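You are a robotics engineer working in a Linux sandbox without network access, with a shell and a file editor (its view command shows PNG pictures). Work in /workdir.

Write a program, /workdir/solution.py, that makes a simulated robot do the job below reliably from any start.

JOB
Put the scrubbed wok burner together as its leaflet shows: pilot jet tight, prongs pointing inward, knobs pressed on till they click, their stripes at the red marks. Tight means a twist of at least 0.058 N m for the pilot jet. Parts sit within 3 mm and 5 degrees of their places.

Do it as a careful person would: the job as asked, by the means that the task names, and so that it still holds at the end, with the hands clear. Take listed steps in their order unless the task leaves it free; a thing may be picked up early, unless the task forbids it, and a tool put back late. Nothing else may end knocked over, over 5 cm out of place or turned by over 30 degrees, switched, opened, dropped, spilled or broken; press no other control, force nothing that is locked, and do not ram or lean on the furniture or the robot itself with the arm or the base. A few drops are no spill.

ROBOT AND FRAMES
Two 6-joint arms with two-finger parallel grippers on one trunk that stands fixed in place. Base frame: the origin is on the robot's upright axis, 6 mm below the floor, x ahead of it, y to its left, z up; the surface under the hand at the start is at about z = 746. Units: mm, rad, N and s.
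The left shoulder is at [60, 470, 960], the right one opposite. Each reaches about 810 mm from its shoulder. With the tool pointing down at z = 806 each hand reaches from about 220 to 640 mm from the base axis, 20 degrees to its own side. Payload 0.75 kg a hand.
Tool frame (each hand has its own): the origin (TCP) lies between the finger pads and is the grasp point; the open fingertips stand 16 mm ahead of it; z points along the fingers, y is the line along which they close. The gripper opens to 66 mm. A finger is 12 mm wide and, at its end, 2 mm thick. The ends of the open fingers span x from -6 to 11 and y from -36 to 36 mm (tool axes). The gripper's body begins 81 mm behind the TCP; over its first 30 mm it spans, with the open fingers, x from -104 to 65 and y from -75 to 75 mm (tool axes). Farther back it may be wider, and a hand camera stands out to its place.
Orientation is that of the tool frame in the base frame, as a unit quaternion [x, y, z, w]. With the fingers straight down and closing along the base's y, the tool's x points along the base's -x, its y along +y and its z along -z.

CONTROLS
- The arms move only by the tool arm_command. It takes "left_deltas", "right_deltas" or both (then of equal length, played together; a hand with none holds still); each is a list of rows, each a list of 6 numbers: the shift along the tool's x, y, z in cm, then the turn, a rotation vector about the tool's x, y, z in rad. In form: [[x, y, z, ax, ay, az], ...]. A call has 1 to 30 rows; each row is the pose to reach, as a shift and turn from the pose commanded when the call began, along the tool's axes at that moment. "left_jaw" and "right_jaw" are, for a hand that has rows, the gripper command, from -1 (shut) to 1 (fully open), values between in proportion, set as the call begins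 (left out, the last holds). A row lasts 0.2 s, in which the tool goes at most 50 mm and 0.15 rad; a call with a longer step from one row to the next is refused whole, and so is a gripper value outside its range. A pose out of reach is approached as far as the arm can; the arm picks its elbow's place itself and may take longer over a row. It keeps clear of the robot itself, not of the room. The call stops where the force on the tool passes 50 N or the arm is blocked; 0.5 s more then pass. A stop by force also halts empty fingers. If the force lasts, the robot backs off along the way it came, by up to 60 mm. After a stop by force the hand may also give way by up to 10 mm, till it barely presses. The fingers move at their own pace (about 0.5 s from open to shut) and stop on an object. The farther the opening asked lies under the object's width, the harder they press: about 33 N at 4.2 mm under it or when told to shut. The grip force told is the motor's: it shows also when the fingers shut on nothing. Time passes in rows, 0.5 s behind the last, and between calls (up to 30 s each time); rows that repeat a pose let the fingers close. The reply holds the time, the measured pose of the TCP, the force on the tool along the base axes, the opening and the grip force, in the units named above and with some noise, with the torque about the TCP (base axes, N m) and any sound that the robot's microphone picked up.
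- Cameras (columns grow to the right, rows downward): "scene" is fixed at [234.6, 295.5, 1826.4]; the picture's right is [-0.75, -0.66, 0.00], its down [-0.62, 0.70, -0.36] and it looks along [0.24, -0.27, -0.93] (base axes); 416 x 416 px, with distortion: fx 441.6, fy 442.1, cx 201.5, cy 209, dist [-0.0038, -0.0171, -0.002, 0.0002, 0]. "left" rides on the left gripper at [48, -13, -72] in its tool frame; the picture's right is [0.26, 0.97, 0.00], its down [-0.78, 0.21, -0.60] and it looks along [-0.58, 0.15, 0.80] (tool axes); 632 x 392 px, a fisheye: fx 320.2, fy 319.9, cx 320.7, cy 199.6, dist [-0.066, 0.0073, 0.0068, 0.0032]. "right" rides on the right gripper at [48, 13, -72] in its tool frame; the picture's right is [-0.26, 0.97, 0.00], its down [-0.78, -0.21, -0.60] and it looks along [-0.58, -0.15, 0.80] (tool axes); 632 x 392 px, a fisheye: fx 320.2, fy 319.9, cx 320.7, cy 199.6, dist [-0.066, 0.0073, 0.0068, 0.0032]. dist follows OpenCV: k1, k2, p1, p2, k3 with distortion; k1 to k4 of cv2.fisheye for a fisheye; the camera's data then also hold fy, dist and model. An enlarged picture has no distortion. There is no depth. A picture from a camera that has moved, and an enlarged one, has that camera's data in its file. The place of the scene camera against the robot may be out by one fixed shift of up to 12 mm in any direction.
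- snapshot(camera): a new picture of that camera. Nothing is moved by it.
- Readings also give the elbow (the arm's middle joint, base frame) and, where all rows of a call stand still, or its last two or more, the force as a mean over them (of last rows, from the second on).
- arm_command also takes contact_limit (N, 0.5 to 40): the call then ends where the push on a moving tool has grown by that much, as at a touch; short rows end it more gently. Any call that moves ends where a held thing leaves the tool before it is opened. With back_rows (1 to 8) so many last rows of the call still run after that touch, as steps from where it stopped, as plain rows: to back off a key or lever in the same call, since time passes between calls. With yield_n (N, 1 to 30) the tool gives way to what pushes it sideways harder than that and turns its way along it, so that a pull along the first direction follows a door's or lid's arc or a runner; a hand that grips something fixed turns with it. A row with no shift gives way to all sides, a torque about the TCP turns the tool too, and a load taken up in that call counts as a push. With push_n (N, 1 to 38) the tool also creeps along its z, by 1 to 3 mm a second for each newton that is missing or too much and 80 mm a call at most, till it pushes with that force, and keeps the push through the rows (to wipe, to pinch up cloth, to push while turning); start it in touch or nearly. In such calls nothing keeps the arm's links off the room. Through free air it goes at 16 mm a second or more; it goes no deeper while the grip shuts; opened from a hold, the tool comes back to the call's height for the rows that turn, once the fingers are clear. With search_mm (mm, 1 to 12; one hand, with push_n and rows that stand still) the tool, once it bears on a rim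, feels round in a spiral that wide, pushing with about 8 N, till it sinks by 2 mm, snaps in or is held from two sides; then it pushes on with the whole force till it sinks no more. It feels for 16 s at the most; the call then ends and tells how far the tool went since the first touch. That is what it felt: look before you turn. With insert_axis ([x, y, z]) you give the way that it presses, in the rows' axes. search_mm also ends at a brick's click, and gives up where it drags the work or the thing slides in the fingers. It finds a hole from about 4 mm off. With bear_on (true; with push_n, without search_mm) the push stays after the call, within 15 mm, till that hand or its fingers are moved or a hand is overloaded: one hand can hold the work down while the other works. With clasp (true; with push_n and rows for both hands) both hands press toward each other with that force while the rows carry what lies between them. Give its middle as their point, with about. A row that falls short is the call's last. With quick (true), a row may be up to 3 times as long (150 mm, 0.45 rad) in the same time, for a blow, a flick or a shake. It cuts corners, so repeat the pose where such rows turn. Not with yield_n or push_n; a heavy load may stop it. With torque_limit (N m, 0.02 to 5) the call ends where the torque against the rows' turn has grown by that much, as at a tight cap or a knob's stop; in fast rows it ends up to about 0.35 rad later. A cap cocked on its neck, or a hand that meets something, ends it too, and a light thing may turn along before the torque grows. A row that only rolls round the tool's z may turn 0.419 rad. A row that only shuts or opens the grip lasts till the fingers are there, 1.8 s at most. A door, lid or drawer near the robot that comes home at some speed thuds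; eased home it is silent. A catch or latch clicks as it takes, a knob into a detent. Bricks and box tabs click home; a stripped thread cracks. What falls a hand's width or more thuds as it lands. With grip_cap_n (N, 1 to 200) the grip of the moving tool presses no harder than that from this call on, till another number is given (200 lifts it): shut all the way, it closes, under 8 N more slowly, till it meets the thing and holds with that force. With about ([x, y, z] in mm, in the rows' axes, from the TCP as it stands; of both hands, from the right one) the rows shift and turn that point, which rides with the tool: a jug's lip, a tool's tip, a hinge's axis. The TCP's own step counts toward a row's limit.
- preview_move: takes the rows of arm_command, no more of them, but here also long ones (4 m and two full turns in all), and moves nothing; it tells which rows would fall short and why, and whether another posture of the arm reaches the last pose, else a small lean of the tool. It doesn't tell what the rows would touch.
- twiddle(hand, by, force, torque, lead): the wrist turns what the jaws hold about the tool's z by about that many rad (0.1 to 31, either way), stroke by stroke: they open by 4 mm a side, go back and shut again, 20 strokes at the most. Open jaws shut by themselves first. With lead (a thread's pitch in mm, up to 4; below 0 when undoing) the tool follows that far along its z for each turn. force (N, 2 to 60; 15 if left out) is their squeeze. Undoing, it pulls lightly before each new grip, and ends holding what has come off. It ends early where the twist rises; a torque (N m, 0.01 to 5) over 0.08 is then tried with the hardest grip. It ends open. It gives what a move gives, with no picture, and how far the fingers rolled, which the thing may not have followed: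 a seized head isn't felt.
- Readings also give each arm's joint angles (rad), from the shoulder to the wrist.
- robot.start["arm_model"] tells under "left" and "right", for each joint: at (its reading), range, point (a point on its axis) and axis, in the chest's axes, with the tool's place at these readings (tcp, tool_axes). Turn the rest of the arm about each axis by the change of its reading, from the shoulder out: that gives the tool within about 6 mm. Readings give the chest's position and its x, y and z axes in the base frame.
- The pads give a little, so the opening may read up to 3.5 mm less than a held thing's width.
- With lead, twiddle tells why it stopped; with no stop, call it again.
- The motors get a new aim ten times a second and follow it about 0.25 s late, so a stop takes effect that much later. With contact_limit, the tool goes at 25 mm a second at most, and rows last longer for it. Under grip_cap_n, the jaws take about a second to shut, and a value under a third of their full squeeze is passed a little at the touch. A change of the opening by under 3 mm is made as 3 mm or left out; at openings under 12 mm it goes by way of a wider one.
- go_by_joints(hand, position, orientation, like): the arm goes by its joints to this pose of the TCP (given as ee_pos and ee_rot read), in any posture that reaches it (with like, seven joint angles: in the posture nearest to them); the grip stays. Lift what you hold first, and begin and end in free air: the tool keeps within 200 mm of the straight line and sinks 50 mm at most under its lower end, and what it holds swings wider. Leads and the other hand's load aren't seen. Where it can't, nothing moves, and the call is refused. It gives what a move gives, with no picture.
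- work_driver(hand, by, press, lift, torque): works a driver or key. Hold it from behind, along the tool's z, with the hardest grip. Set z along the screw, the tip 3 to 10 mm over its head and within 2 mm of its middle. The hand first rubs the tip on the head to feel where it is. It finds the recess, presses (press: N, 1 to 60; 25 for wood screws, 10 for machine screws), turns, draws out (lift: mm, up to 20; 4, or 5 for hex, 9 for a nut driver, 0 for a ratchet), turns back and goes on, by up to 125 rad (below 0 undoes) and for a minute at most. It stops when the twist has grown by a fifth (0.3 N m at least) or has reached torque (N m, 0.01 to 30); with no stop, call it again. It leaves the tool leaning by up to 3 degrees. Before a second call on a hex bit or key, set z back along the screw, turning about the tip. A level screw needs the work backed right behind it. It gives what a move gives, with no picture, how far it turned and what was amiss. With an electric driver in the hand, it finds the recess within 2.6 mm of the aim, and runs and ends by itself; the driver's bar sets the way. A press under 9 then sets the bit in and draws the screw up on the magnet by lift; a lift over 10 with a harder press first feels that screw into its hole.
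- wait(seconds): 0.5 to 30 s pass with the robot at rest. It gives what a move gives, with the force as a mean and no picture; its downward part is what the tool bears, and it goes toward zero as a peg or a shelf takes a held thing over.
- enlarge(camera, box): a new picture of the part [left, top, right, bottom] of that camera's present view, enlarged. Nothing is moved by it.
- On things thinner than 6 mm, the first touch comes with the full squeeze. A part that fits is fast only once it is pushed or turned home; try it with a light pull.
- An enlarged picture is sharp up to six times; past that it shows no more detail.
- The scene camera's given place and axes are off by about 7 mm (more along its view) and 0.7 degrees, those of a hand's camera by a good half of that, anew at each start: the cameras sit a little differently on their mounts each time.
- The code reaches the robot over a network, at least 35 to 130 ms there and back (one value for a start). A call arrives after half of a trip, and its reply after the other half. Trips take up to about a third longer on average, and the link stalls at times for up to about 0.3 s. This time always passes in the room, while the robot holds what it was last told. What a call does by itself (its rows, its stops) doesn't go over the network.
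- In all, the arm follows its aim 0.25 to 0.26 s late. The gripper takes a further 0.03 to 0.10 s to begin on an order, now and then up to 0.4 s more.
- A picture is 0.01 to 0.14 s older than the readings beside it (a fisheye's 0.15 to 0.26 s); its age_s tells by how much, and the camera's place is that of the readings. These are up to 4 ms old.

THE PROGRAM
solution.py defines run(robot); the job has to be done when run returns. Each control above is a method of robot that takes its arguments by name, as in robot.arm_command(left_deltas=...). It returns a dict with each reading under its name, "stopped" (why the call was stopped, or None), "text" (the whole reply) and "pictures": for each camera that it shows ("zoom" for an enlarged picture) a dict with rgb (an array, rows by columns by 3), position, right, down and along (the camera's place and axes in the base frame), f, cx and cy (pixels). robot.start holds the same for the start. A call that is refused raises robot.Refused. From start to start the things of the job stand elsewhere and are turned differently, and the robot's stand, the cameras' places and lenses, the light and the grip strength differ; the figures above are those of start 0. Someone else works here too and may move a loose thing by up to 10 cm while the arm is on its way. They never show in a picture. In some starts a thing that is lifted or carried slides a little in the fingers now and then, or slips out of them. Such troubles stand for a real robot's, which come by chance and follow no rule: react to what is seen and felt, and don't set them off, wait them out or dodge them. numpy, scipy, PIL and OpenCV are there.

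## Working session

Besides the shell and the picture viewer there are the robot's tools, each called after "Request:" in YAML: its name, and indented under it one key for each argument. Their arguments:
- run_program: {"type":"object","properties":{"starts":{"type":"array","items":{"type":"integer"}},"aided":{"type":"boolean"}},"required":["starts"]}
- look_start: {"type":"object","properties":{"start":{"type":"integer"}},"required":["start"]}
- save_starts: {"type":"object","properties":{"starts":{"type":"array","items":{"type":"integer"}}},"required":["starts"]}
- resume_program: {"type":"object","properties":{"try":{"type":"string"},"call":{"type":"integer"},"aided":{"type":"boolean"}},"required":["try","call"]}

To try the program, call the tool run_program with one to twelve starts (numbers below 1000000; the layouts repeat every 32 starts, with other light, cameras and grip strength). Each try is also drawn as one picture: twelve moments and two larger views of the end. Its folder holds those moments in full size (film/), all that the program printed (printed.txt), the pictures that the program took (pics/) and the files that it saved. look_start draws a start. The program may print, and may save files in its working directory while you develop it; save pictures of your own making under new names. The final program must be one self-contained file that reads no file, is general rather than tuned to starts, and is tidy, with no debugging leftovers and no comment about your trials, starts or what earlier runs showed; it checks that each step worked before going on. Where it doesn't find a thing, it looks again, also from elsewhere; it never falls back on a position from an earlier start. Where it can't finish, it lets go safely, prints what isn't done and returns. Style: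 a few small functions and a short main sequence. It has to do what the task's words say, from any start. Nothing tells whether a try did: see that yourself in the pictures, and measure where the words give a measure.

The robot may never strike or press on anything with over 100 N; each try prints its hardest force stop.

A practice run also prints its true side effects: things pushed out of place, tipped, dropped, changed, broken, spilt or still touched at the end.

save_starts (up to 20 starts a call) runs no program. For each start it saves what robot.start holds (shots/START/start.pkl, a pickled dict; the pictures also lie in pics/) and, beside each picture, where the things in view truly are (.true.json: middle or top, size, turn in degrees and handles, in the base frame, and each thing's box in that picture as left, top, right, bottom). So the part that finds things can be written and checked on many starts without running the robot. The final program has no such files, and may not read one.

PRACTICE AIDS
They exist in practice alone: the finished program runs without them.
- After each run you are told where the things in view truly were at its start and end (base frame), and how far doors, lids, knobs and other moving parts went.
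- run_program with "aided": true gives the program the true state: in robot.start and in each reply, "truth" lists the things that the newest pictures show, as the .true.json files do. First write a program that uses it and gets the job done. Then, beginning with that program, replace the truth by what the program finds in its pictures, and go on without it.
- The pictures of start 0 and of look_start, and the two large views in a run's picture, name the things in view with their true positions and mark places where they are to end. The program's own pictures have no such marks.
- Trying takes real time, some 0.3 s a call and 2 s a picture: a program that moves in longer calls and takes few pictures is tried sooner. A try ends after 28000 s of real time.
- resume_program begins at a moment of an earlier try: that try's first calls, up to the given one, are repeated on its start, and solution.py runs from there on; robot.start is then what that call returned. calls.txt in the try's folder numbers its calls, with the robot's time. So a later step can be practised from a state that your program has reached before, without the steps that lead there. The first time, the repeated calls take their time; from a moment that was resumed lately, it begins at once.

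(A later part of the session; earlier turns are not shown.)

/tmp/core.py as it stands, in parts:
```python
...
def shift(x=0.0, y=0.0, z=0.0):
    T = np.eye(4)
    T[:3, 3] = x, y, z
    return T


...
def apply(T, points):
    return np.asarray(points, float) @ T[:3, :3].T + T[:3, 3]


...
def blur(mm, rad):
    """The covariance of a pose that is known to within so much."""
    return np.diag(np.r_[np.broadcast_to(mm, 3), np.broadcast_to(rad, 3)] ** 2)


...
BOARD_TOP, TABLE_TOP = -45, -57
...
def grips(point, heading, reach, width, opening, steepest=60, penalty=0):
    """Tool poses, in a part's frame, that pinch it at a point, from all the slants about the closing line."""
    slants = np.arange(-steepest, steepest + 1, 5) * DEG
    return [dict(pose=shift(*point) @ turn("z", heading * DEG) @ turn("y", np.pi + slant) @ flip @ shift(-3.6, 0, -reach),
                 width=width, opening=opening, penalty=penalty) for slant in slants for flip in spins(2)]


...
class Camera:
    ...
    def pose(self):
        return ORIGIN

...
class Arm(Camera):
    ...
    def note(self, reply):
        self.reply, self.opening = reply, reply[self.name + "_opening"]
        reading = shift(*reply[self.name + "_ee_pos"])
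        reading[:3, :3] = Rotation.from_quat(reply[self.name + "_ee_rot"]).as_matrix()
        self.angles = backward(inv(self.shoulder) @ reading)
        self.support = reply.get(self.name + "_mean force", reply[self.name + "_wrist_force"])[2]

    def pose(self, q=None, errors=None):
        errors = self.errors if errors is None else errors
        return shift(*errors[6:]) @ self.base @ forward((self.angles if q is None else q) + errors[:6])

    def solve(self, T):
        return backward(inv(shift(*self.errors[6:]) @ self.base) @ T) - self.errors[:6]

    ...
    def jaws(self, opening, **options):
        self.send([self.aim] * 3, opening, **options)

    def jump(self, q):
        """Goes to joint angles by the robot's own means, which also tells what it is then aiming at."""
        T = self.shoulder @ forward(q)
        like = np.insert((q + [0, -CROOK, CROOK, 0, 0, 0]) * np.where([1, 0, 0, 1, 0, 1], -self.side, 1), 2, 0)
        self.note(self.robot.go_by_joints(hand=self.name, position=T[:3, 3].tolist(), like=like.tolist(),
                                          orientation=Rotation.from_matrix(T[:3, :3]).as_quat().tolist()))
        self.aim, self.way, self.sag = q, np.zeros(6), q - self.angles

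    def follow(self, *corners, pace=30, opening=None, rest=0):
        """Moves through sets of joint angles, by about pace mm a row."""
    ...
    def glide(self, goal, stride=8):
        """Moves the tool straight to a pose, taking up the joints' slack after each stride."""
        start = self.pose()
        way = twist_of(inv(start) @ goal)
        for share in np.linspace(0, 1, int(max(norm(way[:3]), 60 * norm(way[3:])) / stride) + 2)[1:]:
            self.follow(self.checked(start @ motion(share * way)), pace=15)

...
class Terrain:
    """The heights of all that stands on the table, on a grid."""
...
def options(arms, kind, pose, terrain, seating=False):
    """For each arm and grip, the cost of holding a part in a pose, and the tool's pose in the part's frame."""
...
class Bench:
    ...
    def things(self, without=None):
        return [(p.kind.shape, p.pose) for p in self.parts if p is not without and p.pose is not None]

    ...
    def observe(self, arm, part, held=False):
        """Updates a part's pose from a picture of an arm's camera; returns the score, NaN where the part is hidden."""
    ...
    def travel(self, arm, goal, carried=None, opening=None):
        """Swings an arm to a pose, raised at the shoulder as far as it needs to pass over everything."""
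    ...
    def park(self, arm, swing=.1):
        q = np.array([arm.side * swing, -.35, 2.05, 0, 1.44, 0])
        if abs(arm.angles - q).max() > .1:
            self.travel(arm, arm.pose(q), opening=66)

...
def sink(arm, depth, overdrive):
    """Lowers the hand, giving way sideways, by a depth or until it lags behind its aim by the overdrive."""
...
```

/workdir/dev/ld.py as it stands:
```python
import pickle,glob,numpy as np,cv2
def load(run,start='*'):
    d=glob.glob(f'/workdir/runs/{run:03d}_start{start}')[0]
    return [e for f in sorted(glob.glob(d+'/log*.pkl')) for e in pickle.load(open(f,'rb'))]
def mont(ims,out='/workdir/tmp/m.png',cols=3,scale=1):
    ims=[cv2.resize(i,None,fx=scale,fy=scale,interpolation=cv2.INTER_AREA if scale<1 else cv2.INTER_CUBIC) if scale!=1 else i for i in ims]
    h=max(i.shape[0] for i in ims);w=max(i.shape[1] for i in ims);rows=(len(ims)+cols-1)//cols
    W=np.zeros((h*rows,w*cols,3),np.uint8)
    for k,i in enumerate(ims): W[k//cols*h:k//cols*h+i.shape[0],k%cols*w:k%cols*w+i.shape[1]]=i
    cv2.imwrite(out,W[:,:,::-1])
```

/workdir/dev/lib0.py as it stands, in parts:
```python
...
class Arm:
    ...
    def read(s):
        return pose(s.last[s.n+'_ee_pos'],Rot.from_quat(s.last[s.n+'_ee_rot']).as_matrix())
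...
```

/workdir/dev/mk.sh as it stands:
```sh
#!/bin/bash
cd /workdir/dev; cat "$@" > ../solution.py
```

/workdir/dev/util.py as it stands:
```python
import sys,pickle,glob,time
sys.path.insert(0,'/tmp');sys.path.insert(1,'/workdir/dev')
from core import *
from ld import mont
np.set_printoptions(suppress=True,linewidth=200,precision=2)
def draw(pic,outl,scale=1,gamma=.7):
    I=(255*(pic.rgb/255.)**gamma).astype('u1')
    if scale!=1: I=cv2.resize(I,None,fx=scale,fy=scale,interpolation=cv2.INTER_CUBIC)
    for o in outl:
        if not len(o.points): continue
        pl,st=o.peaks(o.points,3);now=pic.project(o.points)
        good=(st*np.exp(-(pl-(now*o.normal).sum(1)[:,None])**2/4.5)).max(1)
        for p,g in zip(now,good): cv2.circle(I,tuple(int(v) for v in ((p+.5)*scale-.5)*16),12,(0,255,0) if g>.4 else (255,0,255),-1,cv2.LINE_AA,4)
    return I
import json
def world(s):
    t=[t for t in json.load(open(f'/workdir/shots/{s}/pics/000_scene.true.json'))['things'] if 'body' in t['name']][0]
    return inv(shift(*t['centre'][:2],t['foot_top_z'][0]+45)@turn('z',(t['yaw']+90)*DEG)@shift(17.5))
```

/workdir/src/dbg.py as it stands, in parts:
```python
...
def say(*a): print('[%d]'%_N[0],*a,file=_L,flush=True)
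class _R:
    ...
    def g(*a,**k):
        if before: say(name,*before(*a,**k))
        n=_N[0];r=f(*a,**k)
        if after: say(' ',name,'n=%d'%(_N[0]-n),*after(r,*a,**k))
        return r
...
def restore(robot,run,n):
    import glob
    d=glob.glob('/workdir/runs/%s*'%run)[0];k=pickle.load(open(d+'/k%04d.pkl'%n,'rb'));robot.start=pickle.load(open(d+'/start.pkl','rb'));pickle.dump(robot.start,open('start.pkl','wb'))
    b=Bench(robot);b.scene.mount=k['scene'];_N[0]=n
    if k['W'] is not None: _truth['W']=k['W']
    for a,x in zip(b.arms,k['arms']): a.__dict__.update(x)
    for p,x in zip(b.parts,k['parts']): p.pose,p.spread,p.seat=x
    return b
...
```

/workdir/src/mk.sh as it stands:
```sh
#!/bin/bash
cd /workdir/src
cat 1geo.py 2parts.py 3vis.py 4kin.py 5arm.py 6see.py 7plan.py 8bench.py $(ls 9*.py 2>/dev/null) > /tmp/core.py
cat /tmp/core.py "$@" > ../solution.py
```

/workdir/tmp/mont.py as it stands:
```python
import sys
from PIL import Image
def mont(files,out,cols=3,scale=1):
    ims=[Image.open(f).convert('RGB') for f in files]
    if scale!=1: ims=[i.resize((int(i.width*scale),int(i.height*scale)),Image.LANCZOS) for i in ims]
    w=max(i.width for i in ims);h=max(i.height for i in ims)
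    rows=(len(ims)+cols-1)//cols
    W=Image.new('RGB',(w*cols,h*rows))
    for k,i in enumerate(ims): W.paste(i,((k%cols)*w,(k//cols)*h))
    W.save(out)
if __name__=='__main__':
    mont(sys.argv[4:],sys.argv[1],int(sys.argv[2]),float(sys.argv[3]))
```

```bash
cd /workdir/runs/017_start1; tail -n +11 log.txt | cut -c1-230
```

```text
[43]   calibrate n=19 left 5 rms [0.34 0.34 0.76 0.09 0.16 0.09] [-0.6 -0.2  0.1  3.  -1.8  4.4] [-19.5 -18.3  -6.6] mount [ 43.7 -11.1 -72.9]
[66]   calibrate n=19 right 5 rms [0.29 0.43 0.13 0.5  0.56 0.09] [ 0.6 -0.3  0.1 -0.9  0.4  3.3] [ -7.1 -16.1  -5.7] mount [ 44.3   7.1 -67.1]
[69] KEPT
[73]   track inner burner 0.80 moved [-0.2  0.8 -0.3  0.6  0.4  0.1] sd [1.  0.8 1.5 0.7 0.7 3.5] at [ -55.1 -164.4  -45. ] t0.3 truth[ 1.3 -0.9  0. ] t0
[73] pick inner burner right slant 35 up w 42 op 66.0 cost 1.6 last [-0.  0.  1.] time 177.5 real 186
[76]   track inner burner 0.73 moved [-0.6 -1.  -1.6 -0.3 -0.1 -0.2] sd [0.6 0.6 1.  0.6 0.6 1.8] at [ -55.6 -165.5  -46.6] t0.1 truth[1.9 0.1 1.6] t0
[82]   trim n=2 [-0.1  0.4 -0.5] [-0.1 -0.4 -0.1] q [0.4  1.2  0.76 0.61 1.4  1.07]
[83]   jaws n=1 0 40.0 33.0
[86]   track inner burner 0.64 moved [ 0.7 -0.3  1.1 -0.9 -0.6 -0.3] sd [0.7 0.7 1.1 0.5 0.6 2. ] at [ -55.9 -167.1  -31.2] t1.3 truth[0.5 0.3 0.2] t0
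[86] place inner burner right slant 36 up w 42 op 40.0 cost 1.6 last [-0.  0.  1.] time 195.1 real 205
[93]   lock 0.72 [ 0.1  0.4 -0.9  0.  -0.2  0.1] sd [0.1 0.1 0.1]
[93]   track inner burner 0.80 moved [ 0.9 -0.4 -0.3  0.4 -0.1 -1.9] sd [0.2 1.4 0.9 0.5 0.5 3.8] at [ 1.2  0.  32.6] t0.8 truth[-0.5  0.8  0.4] t1
[94]   lock 0.82 [ 0.1  0.1 -0.1 -0.  -0.3 -0.1] sd [0.2 0.2 0.2]
[94]   track inner burner 0.55 moved [-0.4  0.7  0.4  0.7  0.2 -0.3] sd [0.2 0.3 0.3 0.3 0.3 2.4] at [ 0.8  1.  33. ] t1.4 truth[-0.1  0.1 -0. ] t1
[96]   lock 0.73 [ 0.1  0.4 -0.8  0.  -0.2  0.1] sd [0.1 0.1 0.1]
[96]   track inner burner 0.79 moved [ 0.3 -0.4  0.1 -0.5 -0.1 -0.1] sd [0.2 0.8 0.6 0.4 0.5 1.6] at [-0.2  2.  27. ] t0.5 truth[-0.5  0.4  0. ] t0
[97]   lock 0.80 [ 0.   0.4 -0.3 -0.1 -0.3 -0.3] sd [0.2 0.2 0.1]
[97]   track inner burner 0.55 moved [-0.3 -0.2 -0.1  0.  -0.  -0. ] sd [0.2 0.2 0.3 0.3 0.3 1.5] at [-0.5  1.8 26.8] t0.5 truth[-0.2  0.7  0.2] t0
[102]   trim n=4 [-0.2 -0.2  0.6] [ 0.4  0.  -0.2] q [0.69 1.18 0.57 0.29 0.82 2.59]
[115]   sink n=13 depth 21.6 over 4.9 F 3.7
[116]   lock 0.69 [ 0.3  0.4 -1.   0.  -0.2  0.1] sd [0.1 0.1 0.1]
[116]   track inner burner 0.73 moved [ 0.2  0.1  0.5 -1.1  0.  -0.2] sd [0.2 1.3 1.1 0.5 0.5 3.6] at [ 0.3 -0.5  0.6] t0.5 truth[-0.7 -0.1 -0.6] t1
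[117]   lock 0.79 [-0.2  0.  -0.4 -0.  -0.4 -0.2] sd [0.1 0.1 0.1]
[117]   track inner burner 0.48 moved [-0.2 -0.1 -0.   0.1 -0.1 -0.4] sd [0.2 0.2 0.3 0.4 0.4 2.4] at [ 0.2 -0.5  0.6] t0.5 truth[-0.5  0.  -0.6] t1
[118]   jaws n=1 48.0 48.0 0.1
[123]   lock 0.69 [ 0.3  0.4 -1.   0.  -0.2  0.1] sd [0.1 0.1 0.1]
[123]   track inner burner 0.81 moved [ 0.5  0.5 -0.7 -0.6 -0.1 -0.3] sd [0.2 1.4 1.1 0.8 0.5 3.6] at [0.5 0.3 0.3] t0.6 truth[ 0.   0.1 -0.3] t0
[123] KEPT
[130]   track flame crown 0.85 moved [-0.7  1.  -0.4  1.2 -0.1 -0.2] sd [1.1 1.1 1.4 0.9 0.9 3.6] at [  91.3 -169.7  -45. ] t1.1 truth[0.3 0.5 0.5] t0
[130] pick flame crown right slant 35 up w 42 op 66.0 cost 1.9 last [ 0.   0.  33.8] time 274.6 real 303
[134]   track flame crown 0.95 moved [-0.1 -0.4  0.9 -0.4 -1.1  0.4] sd [0.6 0.7 1.  1.2 1.1 2. ] at [  91.4 -170.2  -44.1] t2.0 truth[ 0.5  0.9 -0.4] t0
[139]   trim n=2 [-0.3  0.3 -0.8] [ 0.1  0.  -0.2] q [0.36 1.2  0.83 0.59 0.65 2.05]
[140]   jaws n=1 0 40.9 33.1
[143]   track flame crown 0.92 moved [-0.6  0.5  0.9  0.1 -0.1 -0. ] sd [0.7 0.7 1.1 2.1 2.1 2.2] at [  93.4 -169.9  -30. ] t2.4 truth[1.6 0.6 0.5] t0
[143] place flame crown right slant 35 up w 42 op 40.9 cost 1.9 last [ 0.   0.  33.8] time 293.8 real 321
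[150]   lock 0.73 [-0.3  0.4 -0.5 -0.  -0.1  0. ] sd [0.1 0.1 0.1]
[150]   track flame crown 0.92 moved [ 0.7 -0.1 -0.3 -0.8  1.8  0.3] sd [0.4 1.4 0.9 0.8 0.8 3.7] at [ 0.4  0.3 59.2] t1.6 truth[-0.2  0.2 -0.7] t2
[151]   lock 0.81 [ 0.   0.3 -0.2 -0.  -0.3 -0.2] sd [0.3 0.3 0.2]
[151]   track flame crown 0.82 moved [-0.3  0.1  0.1  0.2  0.1  0.2] sd [0.2 0.3 0.3 0.7 0.8 2. ] at [ 0.   0.4 59.3] t1.7 truth[ 0.1  0.1 -0.8] t2
[154]   lock 0.74 [-0.4  0.4 -0.7 -0.  -0.1 -0. ] sd [0.1 0.1 0.1]
[154]   track flame crown 0.92 moved [-0.2  0.1 -0.2 -0.2  0.1  0. ] sd [0.3 0.8 0.6 0.7 0.8 1.6] at [ 0.4 -0.5 45.6] t0.6 truth[ 0.1  0.  -0.1] t0
[155]   lock 0.81 [-0.2  0.  -0.2 -0.1 -0.3 -0.1] sd [0.2 0.3 0.1]
[155]   track flame crown 0.83 moved [ 0.   0.   0.   0.1 -0.2  0.1] sd [0.2 0.3 0.3 0.7 0.7 1.4] at [ 0.4 -0.4 45.7] t0.4 truth[ 0.1 -0.  -0.2] t0
[165]   trim n=9 [ 0.1 -0.   0.1] [ 0.2 -0.5 -0.4] q [0.71 1.12 0.68 0.24 0.72 2.67]
[172]   sink n=7 depth 11.1 over 3.9 F 0.7
[173]   lock 0.72 [-0.4  0.5 -0.7 -0.1 -0.1 -0. ] sd [0.1 0.1 0.1]
[173]   track flame crown 0.89 moved [ 0.5 -0.5  0.2  0.3 -0.4 -0.7] sd [0.4 1.4 1.1 0.9 0.9 3.7] at [ 1.   0.5 33.1] t1.1 truth[-0.3  0.3 -0.6] t1
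[174]   lock 0.79 [-0.   0.2 -0.2 -0.  -0.3 -0.2] sd [0.2 0.2 0.1]
[174]   track flame crown 0.87 moved [-0.4  0.3  0.2  0.3 -0.1 -0.3] sd [0.2 0.3 0.3 0.7 0.8 2. ] at [ 0.6  0.9 33.2] t1.4 truth[ 0.1 -0.  -0.7] t1
[175]   jaws n=1 48.9 49.0 0.0
[180]   lock 0.73 [-0.4  0.5 -0.7 -0.  -0.1 -0. ] sd [0.1 0.1 0.1]
[180]   track flame crown 0.89 moved [ 0.7  0.5 -1.3  0.2  0.1 -0.2] sd [0.3 1.3 1.  0.8 0.8 3.5] at [ 0.7  0.6 32.5] t0.2 truth[-0.2  0.1  0. ] t0
[180] KEPT
[187]   track burner ring 0.86 moved [-0.4  0.8 -0.3  0.7  0.1  1. ] sd [1.  0.7 1.4 0.4 0.4 1.5] at [ 100.2 -305.   -44.3] t0.5 truth[ 1.1  1.  -0.2] t0
[187] pick burner ring right slant 35 up w 22 op 66.0 cost 1.1 last [ 0. -0.  1.] time 368.8 real 403
[190]   track burner ring 0.83 moved [ 0.  -0.2 -0.6 -0.9 -0.3  0.2] sd [0.7 0.6 1.  0.4 0.4 1.1] at [ 100.3 -305.4  -45. ] t0.9 truth[1.1 1.2 0.5] t0
[203]   trim n=8 [-0.4 -0.4 -0.6] [ 1.4  1.  -0.2] q [ 0.46  1.2   0.8  -0.63  1.18 -1.43]
[204]   jaws n=1 0 23.2 32.9
[207]   track burner ring 0.75 moved [-4.6  4.  -0.4 -3.  -1.4 -0.1] sd [0.8 0.7 1.1 0.5 0.4 1.3] at [  92.8 -298.4  -41. ] t4.0 truth[ 0.4  1.  -0.5] t3
[207] place burner ring right slant 30 up w 22 op 22.6 cost 1.1 last [ 0. -0.  1.] time 392.3 real 441
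[214]   lock 0.68 [-0.3  0.5 -0.5 -0.1 -0.1 -0. ] sd [0.1 0.1 0.2]
[214]   track burner ring 0.85 moved [  6.1   3.1  -4.9   1.3 -16.8   2.6] sd [0.3 1.3 0.8 0.6 0.3 1.8] at [11.   2.7 60.7] t16.9 truth[ 0.2 -0.4 -0.5] t17
[215]   lock 0.75 [ 0.9  0.  -0.2 -0.  -0.2 -0.3] sd [0.3 0.2 0.3]
[215]   track burner ring 0.73 moved [-0.3 -0.   0.  -0.8 -0.2  3. ] sd [0.2 0.2 0.2 0.4 0.2 1. ] at [10.8  2.7 60.8] t17.0 truth[ 0.5 -0.4 -0.6] t17
[216] MISHAP out of reach
```

View /workdir/runs/017_start1/film.png

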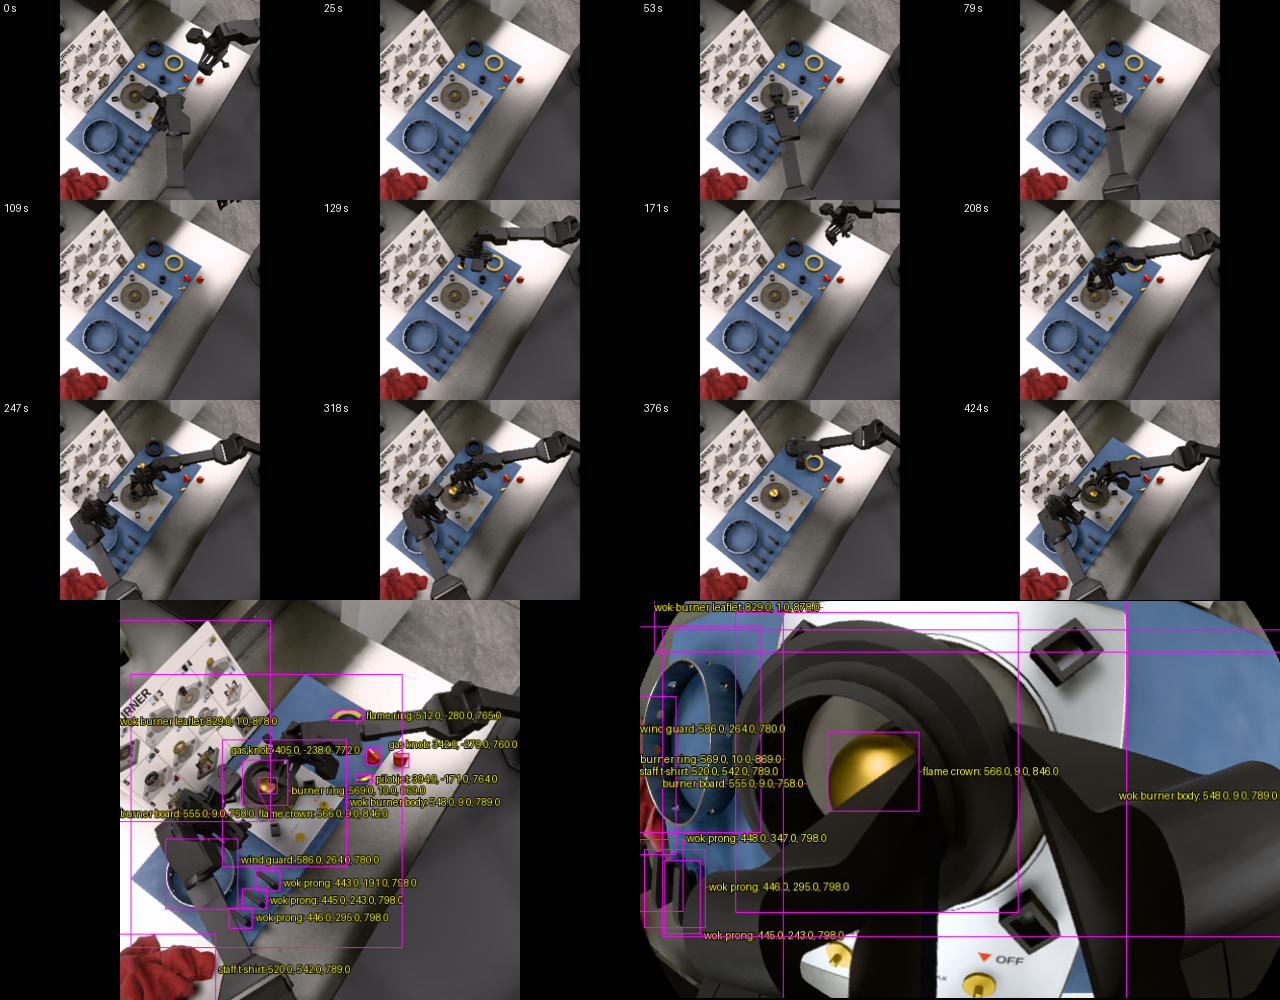

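```bash
cd /workdir/dev; cat > sn.py <<'E'
from util import *
run,a,b=sys.argv[1],int(sys.argv[2]),int(sys.argv[3])
d=glob.glob('/workdir/runs/%s*'%run)[0]
np.set_printoptions(precision=1)
for s in pickle.load(open(d+'/sends.pkl','rb')):
    if a<=s['n']<=b: print(s['n'],s['arm'][0],s['pose'][:3,3],'lag',((s['q']-s['aim'])*1000).round().astype(int),'F',s['F'],'M',s['M'],s['op'],s['g'],'/'.join(x for x in s['by'] if x not in('g','main','run','install','follow')))
E
python sn.py 017 186 216; python - <<'E'
from util import *
S=pickle.load(open('/workdir/runs/017_start1/sends.pkl','rb'))
for n in (207,215):
    t=pickle.load(open('/workdir/runs/017_start1/t%04d.pkl'%n,'rb'))
    P=[s for s in S if s['n']<=n and s['arm']=='right'][-1]['pose']
    for T in (t['T'],t['result'][1]):
        X=inv(P)@T;print(n,X[:3,3],X[:3,2],'com',apply(X,[0,0,13]))
    print(P[:3,:3].T)
E
cd ../runs/017_start1; python ../../tmp/mont.py /tmp/m.png 2 1 o0190.jpg o0207.jpg o0214.jpg o0215.jpg
```

```text
186 r [  39.3 -313.4  105.2] lag [-4  2 12  0 -4  0] F [1.3, 0.1, 1.0] M [-0.07, 0.1, -0.03] 66.0 0.1 watch/travel
188 r [  62.  -317.6    7.7] lag [-5  7  5 11  0 -2] F [-1.1, -1.8, 0.6] M [0.04, -0.04, 0.01] 66.0 0.2 pick/travel
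189 r [  59.9 -319.9   -1.3] lag [-3  4 11  4 -4 -2] F [1.0, 1.0, 0.4] M [-0.03, 0.1, -0.08] 66.0 0.1 pick/travel
191 r [  60.8 -319.9   12. ] lag [-3 39 12  6 -4  1] F [2.7, 1.9, -2.1] M [0.08, -0.02, 0.0] 40.0 0.2 pick
192 r [  59.7 -320.6    5.9] lag [-3  4 11  1 -3  0] F [0.9, 0.4, 1.3] M [-0.05, 0.07, -0.07] 40.0 0.0 pick/glide
193 r [  61.7 -318.5   -0.1] lag [ 2  8 10  1  5 -5] F [-4.2, -2.3, 1.8] M [-0.06, 0.01, -0.03] 40.0 0.0 pick/glide
194 r [  58.4 -320.7  -11. ] lag [ 3  6  8  5 -4  1] F [1.2, -0.3, 0.9] M [-0.03, 0.1, -0.09] 40.0 0.2 pick/glide
195 r [  62.  -319.   -12.7] lag [ 3  7 12  6 -2 -4] F [-4.5, -3.0, 1.5] M [0.05, -0.02, 0.02] 40.0 0.1 pick/glide
196 r [  60.2 -320.9  -15.5] lag [ 3  4  0 -7 -7  2] F [0.9, -0.3, 2.8] M [0.08, -0.06, 0.02] 40.0 0.8 pick/trim
197 r [  60.1 -322.4  -16.2] lag [ 1  2 -2 -8  8  5] F [1.2, -0.4, 4.1] M [-0.01, -0.03, -0.11] 40.3 0.9 pick/trim
198 r [  62.  -322.   -18.4] lag [ -8   1  -1 -10   0  11] F [2.5, -0.7, 3.8] M [0.01, 0.05, -0.08] 40.0 0.2 pick/trim
199 r [  61.8 -322.1  -18.6] lag [-11   0   1 -15 -14  21] F [3.3, 0.1, 5.6] M [0.14, -0.1, -0.01] 40.3 1.4 pick/trim
200 r [  59.3 -322.7  -18.8] lag [-14   1  -2 -11  -3  22] F [-0.7, -2.4, 6.1] M [0.22, -0.11, -0.03] 40.3 1.2 pick/trim
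201 r [  59.8 -322.8  -18.7] lag [-18   1  -3  -2   9   6] F [0.1, -3.1, 4.8] M [0.07, 0.07, -0.12] 40.0 0.4 pick/trim
202 r [  60.9 -321.5  -19.8] lag [-20   2  -1 -10   2   7] F [2.2, -2.0, 6.6] M [0.18, 0.01, -0.09] 39.7 0.1 pick/trim
203 r [  59.6 -320.8  -19.4] lag [-21  29   2  -1  -5  11] F [5.3, 0.1, 0.1] M [0.12, -0.1, -0.01] 40.0 0.4 pick/trim
204 r [  58.9 -319.7  -17.4] lag [-19  26   1   1   0   5] F [2.7, -1.2, 2.3] M [0.42, 0.09, 0.01] 23.2 32.9 pick/jaws
205 r [  56.4 -319.1  -16.3] lag [-17  31   8  -2  -4  13] F [7.7, 1.7, -0.6] M [0.2, 0.06, -0.15] 23.2 33.5 pick/glide
206 r [  56.3 -316.3  -12.1] lag [-7 47 13  7  0 -5] F [-0.2, -0.8, -4.6] M [0.11, 0.03, 0.05] 22.6 33.2 pick/glide
209 r [  9.1 -34.3 142.7] lag [-2 18 23 -1  5 -9] F [-6.4, -5.8, -5.5] M [-0.16, -0.11, 0.01] 21.7 32.6 place/travel
210 r [ 11.3 -40.5  93. ] lag [  1  10  33   0  -6 -12] F [0.8, 1.1, -4.0] M [-0.3, 0.06, 0.02] 21.7 33.1 place/travel
212 l [-26.5 124.2 164.8] lag [ 2 11  7  6 10 -9] F [-6.1, 2.8, -0.8] M [0.04, 0.01, 0.04] 66.0 0.0 place/watch/travel
213 l [-24.8 124.  167.4] lag [-3 37  2  5  5 -4] F [5.9, -3.1, 1.2] M [0.06, 0.06, -0.05] 66.0 0.1 place/watch/travel
216 r [  9.2 -40.8  83.3] lag [  4   4  51  -7 -16  -7] F [-3.5, -3.5, -5.0] M [-0.27, -0.04, -0.01] 21.7 33.1 place/glide
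207 [ -7.09 -42.68  28.37] [ 0.55  0.01 -0.84] com [  0.04 -42.61  17.5 ]
207 [-11.4  -40.86  26.04] [ 0.5  -0.   -0.87] com [ -4.91 -40.9   14.78]
[[ 0.46 -0.69  0.55]
 [-0.84 -0.55  0.02]
 [ 0.29 -0.47 -0.83]]
215 [ -3.65 -40.53  35.39] [ 0.23 -0.07 -0.97] com [ -0.6  -41.48  22.79]
215 [ -3.83 -40.63  35.24] [ 0.23 -0.07 -0.97] com [ -0.82 -41.58  22.63]
[[ 0.81  0.29  0.5 ]
 [ 0.34 -0.94 -0.  ]
 [ 0.47  0.18 -0.87]]
```

View /tmp/m.png

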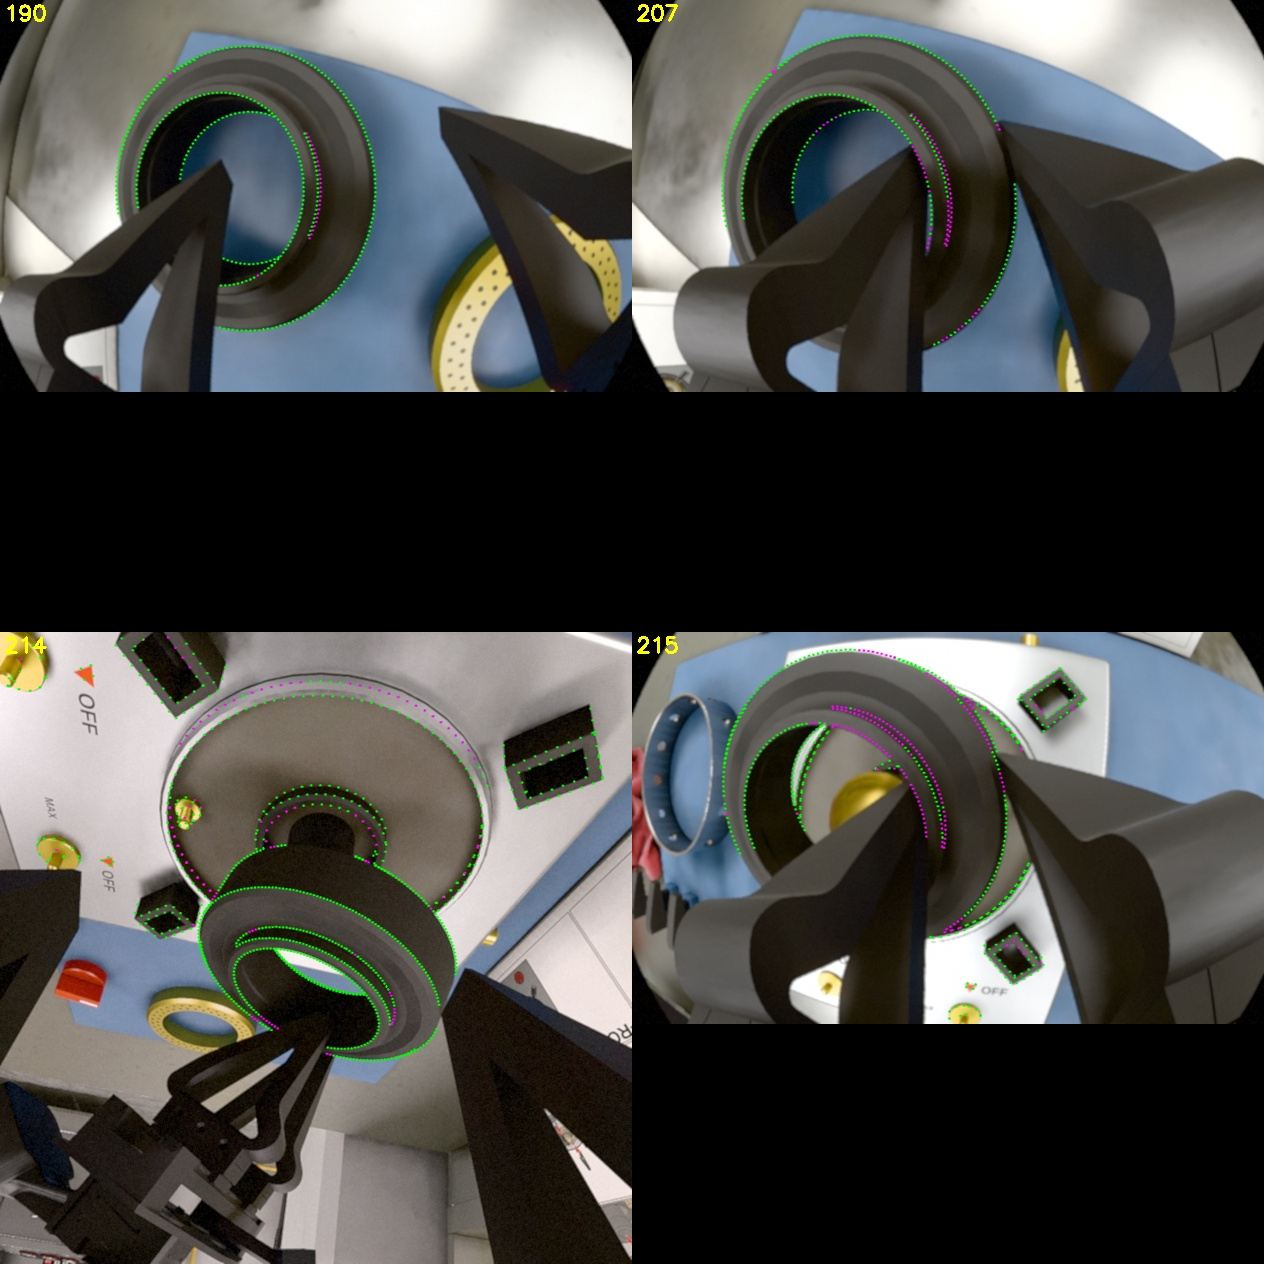

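```bash
cd /workdir/src
sed -n '178,183p' ../runs/017_start1/calls.txt; head -3 ../runs/017_start1/calls.txt
cat > x3.py <<'E'
def trial(b,arm,part,point,reach,slant,width,opening,flip=None):
    kind=part.kind
    kind.grips=[g for k,g in enumerate(grips(point,0,reach,width,opening)) if abs(np.degrees(np.arccos(-g['pose'][2,2]))-slant)<1 and (flip is None or (g['pose'][2,0]>0)==flip)]
    c,h=options([arm],kind,part.pose,Terrain(b.things(part)));hold=h[c.argmin()]
    say('TRIAL',kind.name,point,reach,slant,flip,c.min())
    if np.isinf(c.min()): return
    b.travel(arm,shift(z=25)@part.pose@hold,opening=opening)
    part.spread=blur(3,.03);b.observe(arm,part)
    tool=part.pose@hold;arm.glide(shift(z=12)@tool);arm.glide(tool,4);arm.jaws(0)
    hold=inv(part.pose)@arm.pose();P0=arm.pose()
    def rep(w):
        nonlocal hold
        part.pose,part.spread=arm.pose()@inv(hold),blur(2.5,.12);s=b.observe(arm,part);hold=inv(part.pose)@arm.pose();X=inv(hold)
        say('   ==',w,'%.2f'%s,'t',arm.reply['time'],'op',arm.opening,'slant %.1f lean %.1f'%tuple(np.degrees(np.arcsin(X[:2,2]))),'com',apply(X,[0,0,13]),'tipz %.1f'%apply(hold,[3.6,0,16])[2],'z %.1f'%part.pose[2,3],'F',arm.support)
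    rep('shut')
    arm.follow(arm.solve(shift(z=25)@P0),pace=15,rest=1);rep('lift')
    arm.follow(arm.solve(shift(z=75)@P0),arm.solve(shift(z=25)@P0),pace=22,rest=1);rep('wiggle')
    arm.note(arm.robot.wait(seconds=10));rep('wait')
    arm.glide(shift(z=4)@P0);sink(arm,4,6);arm.jaws(opening);arm.follow(arm.solve(shift(z=30)@P0),rest=1)
    part.pose=shift(*part.pose[:2,3],BOARD_TOP);part.spread=blur(5,.03);b.observe(arm,part)
def main(robot):
    b=restore(robot,'017_start1',180);arm=b.arms[1];b.park(b.arms[0])
    ring,flame=b.parts[5:7]
    for z,slant,flip in ((21,35,True),(21,35,False),(18,35,True),(21,45,True),(18,25,True),(12,20,True)):
        trial(b,arm,ring,(0,41,z),16,slant,22,34,flip)
    for z,slant,flip in ((8,35,True),(8,50,True),(5,35,True)):
        trial(b,arm,flame,(0,44,z),16,slant,17,30,flip)
E
./mk.sh dbg.py x3.py
```

```text
178 342.5 s arm_command
179 343.4 s arm_command
180 343.5 s enlarge
181 350.8 s arm_command
182 356.9 s arm_command
183 358.3 s arm_command
1 1.8 s go_by_joints
2 8.4 s arm_command
3 10.5 s arm_command
```

Request:
resume_program:
  try: "017_start1"
  call: 180
  aided: true

```text
start 1: the program crashed; ended at 379 s after 17 calls; force stops 0; side effects: burner ring is still touched; picture: runs/018_start1/film.png
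truly, at the start (base frame, mm): inner burner middle [506.0, -155.0, 777.0], turned -92.0 degrees; flame crown middle [651.0, -164.0, 769.0], turned 26.0 degrees; burner ring middle [656.0, -299.0, 774.0], turned 84.0 degrees; flame ring middle [512.0, -280.0, 765.0], turned -92.0 degrees; wind guard middle [586.0, 264.0, 780.0], turned 170.0 degrees; wok prong middle [448.0, 347.0, 798.0], turned -92.0 degrees; wok prong middle [446.0, 295.0, 798.0], turned -92.0 degrees; wok prong middle [445.0, 243.0, 798.0], turned -92.0 degrees; wok prong middle [443.0, 191.0, 798.0], turned -92.0 degrees; pilot jet middle [396.0, -173.0, 765.0], turned 48.0 degrees; gas knob middle [405.0, -238.0, 772.0], turned -106.0 degrees; gas knob middle [342.0, -279.0, 760.0], turned 120.0 degrees; wok burner body middle [548.0, 9.0, 789.0], turned -92.0 degrees; burner board middle [555.0, 9.0, 758.0], turned -92.0 degrees
truly, at the end (base frame, mm): inner burner middle [566.0, 9.0, 822.0], turned -162.0 degrees; flame crown middle [566.0, 9.0, 846.0], turned 25.0 degrees; burner ring middle [646.0, -305.0, 794.0], turned 77.0 degrees; flame ring middle [512.0, -280.0, 765.0], turned -92.0 degrees; wind guard middle [586.0, 264.0, 780.0], turned 170.0 degrees; wok prong middle [448.0, 347.0, 798.0], turned -92.0 degrees; wok prong middle [446.0, 295.0, 798.0], turned -92.0 degrees; wok prong middle [445.0, 243.0, 798.0], turned -92.0 degrees; wok prong middle [443.0, 191.0, 798.0], turned -92.0 degrees; pilot jet middle [394.0, -171.0, 764.0], turned 133.0 degrees; gas knob middle [405.0, -238.0, 772.0], turned -106.0 degrees; gas knob middle [342.0, -279.0, 760.0], turned 120.0 degrees; wok burner body middle [548.0, 9.0, 789.0], turned -92.0 degrees; burner board middle [555.0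, 9.0, 758.0], turned -92.0 degrees; staff t-shirt middle [520.0, 542.0, 789.0], its own corners (two of the hem, then the upper outer ends) [[425.0, 536.0, 750.0], [531.0, 561.0, 747.0], [436.0, 416.0, 757.0], [452.0, 604.0, 746.0]], the middle of its top edge [630.0, 507.0, 750.0], 12% lying open; wok burner leaflet middle [829.0, 1.0, 878.0], turned -92.0 degrees
real 338 s
Traceback (most recent call last):
  File "solution.py", line 1145, in run
    try: main(_R(robot))
         ~~~~^^^^^^^^^^^
  File "solution.py", line 1171, in main
    trial(b,arm,ring,(0,41,z),16,slant,22,34,flip)
    ~~~~~^^^^^^^^^^^^^^^^^^^^^^^^^^^^^^^^^^^^^^^^^
  File "solution.py", line 1163, in trial
    arm.follow(arm.solve(shift(z=75)@P0),arm.solve(shift(z=25)@P0),pace=22,rest=1);rep('wiggle')
    ~~~~~~~~~~^^^^^^^^^^^^^^^^^^^^^^^^^^^^^^^^^^^^^^^^^^^^^^^^^^^^^^^^^^^^^^^^^^^^
  File "solution.py", line 536, in follow
    self.send(aims[1:] + aims[-1:] * rest, opening)
    ~~~~~~~~~^^^^^^^^^^^^^^^^^^^^^^^^^^^^^^^^^^^^^^
  File "solution.py", line 1121, in _snd
    try: _send(s,aims,*a,**k)
         ~~~~~^^^^^^^^^^^^^^^
  File "solution.py", line 514, in send
    raise Mishap(self.reply["stopped"])
<run_path>.Mishap: stopped in row 8 (right hand): the arm was blocked; the commanded pose is now the measured one
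```

```bash
cd /workdir/dev; cat ../runs/018_start1/log.txt | cut -c1-220; python sn.py 018 180 200
```

```text
[183] TRIAL burner ring (0, 41, 21) 16 35 True 0.526517996248374
[186]   track burner ring 0.87 moved [-0.2  0.7 -0.3  0.7 -0.5  0.3] sd [0.8 0.7 1.3 0.5 0.4 1.1] at [ 100.6 -305.1  -44.4] t1.0 truth[ 0.9  1.2 -0.1] t0
[193]   jaws n=1 0 21.4 33.3
[194]   track burner ring 0.87 moved [ 0.3 -4.5  0.1  0.  -0.2  0.5] sd [0.8 0.7 1.1 0.5 0.4 1.4] at [ 101.  -309.6  -44.3] t1.2 truth[ 1.7  0.6 -0.2] t0
[194]    == shut 0.87 t 374.0 op 21.4 slant 35.1 lean -0.0 com [-7.5 41.  20.1] tipz 22.7 z -44.3 F 4.48
[196]   track burner ring 0.86 moved [ 0.3 -0.   0.9  0.6 -1.6 -0.2] sd [0.7 0.7 1.1 0.5 0.4 1.4] at [  95.4 -312.6  -35.5] t0.8 truth[ 1.3  0.3 -0. ] t0
[196]    == lift 0.86 t 376.5 op 21.1 slant 34.6 lean -1.6 com [-7.  41.4 19.3] tipz 22.9 z -35.5 F -7.7
[197] !! stopped in row 8 (right hand): the arm was blocked; the commanded pose is now the measured one ['stops so far: 1', 'stopped in row 8 (right hand): the arm was blocked; the commanded pose is now the measured one'
[197] MISHAP stopped in row 8 (right hand): the arm was blocked; the commanded pose is now the measured one
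182 l [-330.1  476.   205.4] lag [ 1 11 -2 -3 -1  6] F [1.5, -0.4, 0.2] M [0.0, -0.06, 0.02] 66.0 0.0 park/travel
183 l [-327.5  476.5  200.6] lag [ 0 -1 15  0 -4  1] F [-2.2, -0.3, -1.5] M [-0.03, -0.08, 0.01] 66.0 0.0 park/travel
184 r [  66.9 -318.5   39.8] lag [ 1  9 -4 -9 -2  5] F [0.4, 0.7, 0.3] M [-0.03, -0.11, -0.11] 33.8 0.1 trial/travel
185 r [  59.  -318.    12.9] lag [-3  8 -3 -8  6  5] F [0.6, 0.4, 1.2] M [-0.01, 0.13, 0.08] 33.8 0.2 trial/travel
187 r [  58.2 -317.5    4.5] lag [  3  13  -7 -10  12   5] F [0.4, -0.1, 1.2] M [0.01, 0.06, 0.04] 33.8 0.1 trial/glide
188 r [  59.4 -318.2    0.2] lag [ 4  5  2 -8  3  4] F [0.5, 0.4, 0.9] M [-0.03, 0.11, 0.08] 33.8 0.1 trial/glide
189 r [  60.6 -318.4   -2.7] lag [ 3  7 13 -7  3  1] F [-4.8, 0.5, 1.4] M [-0.03, 0.01, 0.02] 33.8 0.0 trial/glide
190 r [  58.7 -319.    -8.7] lag [-3  9  2 -6  0  0] F [-0.7, 0.3, 0.9] M [-0.04, 0.0, 0.02] 33.8 0.0 trial/glide
191 r [  60.  -318.7   -7.8] lag [-4 10  9 -2  2  2] F [-6.1, 0.0, 0.6] M [0.03, -0.06, -0.1] 33.8 0.0 trial/glide
192 r [  59.4 -318.4  -12.1] lag [-3  5  0 -8  3  0] F [2.3, 0.0, 1.8] M [-0.02, 0.08, 0.1] 34.1 0.1 trial/glide
193 r [  59.4 -315.9  -11.4] lag [ 0  4  0 -4  1  6] F [-0.4, 0.5, 3.4] M [-0.18, 0.21, 0.1] 21.4 33.3 trial/jaws
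195 r [  54.2 -318.5   -2. ] lag [  0  57  16 -13  -1  12] F [2.1, 0.2, -7.7] M [-0.02, 0.13, -0.07] 21.1 33.1 <module>/trial
197 r [  49.5 -317.4   10.9] lag [  2  43   9 -16   2  14] F [-1.1, -0.2, -4.5] M [0.0, 0.14, -0.04] 21.1 33.3 <module>/trial
```

```bash
cd /workdir/src; grep '!!' ../runs/018_start1/log.txt; tail -4 ../runs/018_start1/calls.txt
python - <<'E'
s=open('x3.py').read()
s=s.replace("def trial(","""def go(arm,*c,**k):
    for _ in range(3):
        try: return arm.follow(*c,**k)
        except Mishap as e:
            say('blocked at',arm.pose()[:3,3],arm.reply['time']);arm.note(arm.robot.wait(seconds=.5));say('after',arm.pose()[:3,3]);arm.jump(arm.angles+arm.sag);say('jumped',arm.pose()[:3,3],arm.sag*1000,arm.reply['time']);c=c[-1:]
def trial(""").replace("arm.follow(arm.solve","go(arm,arm.solve")
open('x3.py','w').write(s)
E
./mk.sh dbg.py x3.py
```

```text
[197] !! stopped in row 8 (right hand): the arm was blocked; the commanded pose is now the measured one ['stops so far: 1', 'stopped in row 8 (right hand): the arm was blocked; the commanded pose is now the measured one']
194 374.2 s snapshot
195 376.5 s arm_command
196 376.6 s snapshot
197 379.0 s arm_command
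```

Request:
resume_program:
  try: "017_start1"
  call: 180
  aided: true

```text
start 1: the program ran to its end; ended at 707 s after 226 calls; force stops 0; side effects: none; picture: runs/019_start1/film.png
truly, at the start (base frame, mm): inner burner middle [506.0, -155.0, 777.0], turned -92.0 degrees; flame crown middle [651.0, -164.0, 769.0], turned 26.0 degrees; burner ring middle [656.0, -299.0, 774.0], turned 84.0 degrees; flame ring middle [512.0, -280.0, 765.0], turned -92.0 degrees; wind guard middle [586.0, 264.0, 780.0], turned 170.0 degrees; wok prong middle [448.0, 347.0, 798.0], turned -92.0 degrees; wok prong middle [446.0, 295.0, 798.0], turned -92.0 degrees; wok prong middle [445.0, 243.0, 798.0], turned -92.0 degrees; wok prong middle [443.0, 191.0, 798.0], turned -92.0 degrees; pilot jet middle [396.0, -173.0, 765.0], turned 48.0 degrees; gas knob middle [405.0, -238.0, 772.0], turned -106.0 degrees; gas knob middle [342.0, -279.0, 760.0], turned 120.0 degrees; wok burner body middle [548.0, 9.0, 789.0], turned -92.0 degrees; burner board middle [555.0, 9.0, 758.0], turned -92.0 degrees
truly, at the end (base frame, mm): inner burner middle [566.0, 9.0, 822.0], turned -162.0 degrees; flame crown middle [566.0, 9.0, 846.0], turned 25.0 degrees; burner ring middle [668.0, -310.0, 774.0], turned 62.0 degrees; flame ring middle [519.0, -286.0, 765.0], turned -93.0 degrees; wind guard middle [586.0, 264.0, 780.0], turned 170.0 degrees; wok prong middle [448.0, 347.0, 798.0], turned -92.0 degrees; wok prong middle [446.0, 295.0, 798.0], turned -92.0 degrees; wok prong middle [445.0, 243.0, 798.0], turned -92.0 degrees; wok prong middle [443.0, 191.0, 798.0], turned -92.0 degrees; pilot jet middle [394.0, -171.0, 764.0], turned 133.0 degrees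; gas knob middle [405.0, -238.0, 772.0], turned -106.0 degrees; gas knob middle [342.0, -279.0, 760.0], turned 120.0 degrees; wok burner body middle [548.0, 9.0, 789.0], turned -92.0 degrees; burner board middle [555.0, 9.0, 758.0], turned -92.0 degrees; staff t-shirt middle [520.0, 542.0, 789.0], its own corners (two of the hem, then the upper outer ends) [[425.0, 536.0, 750.0], [531.0, 561.0, 747.0], [436.0, 416.0, 757.0], [452.0, 604.0, 746.0]], the middle of its top edge [630.0, 507.0, 750.0], 12% lying open
real 547 s
```

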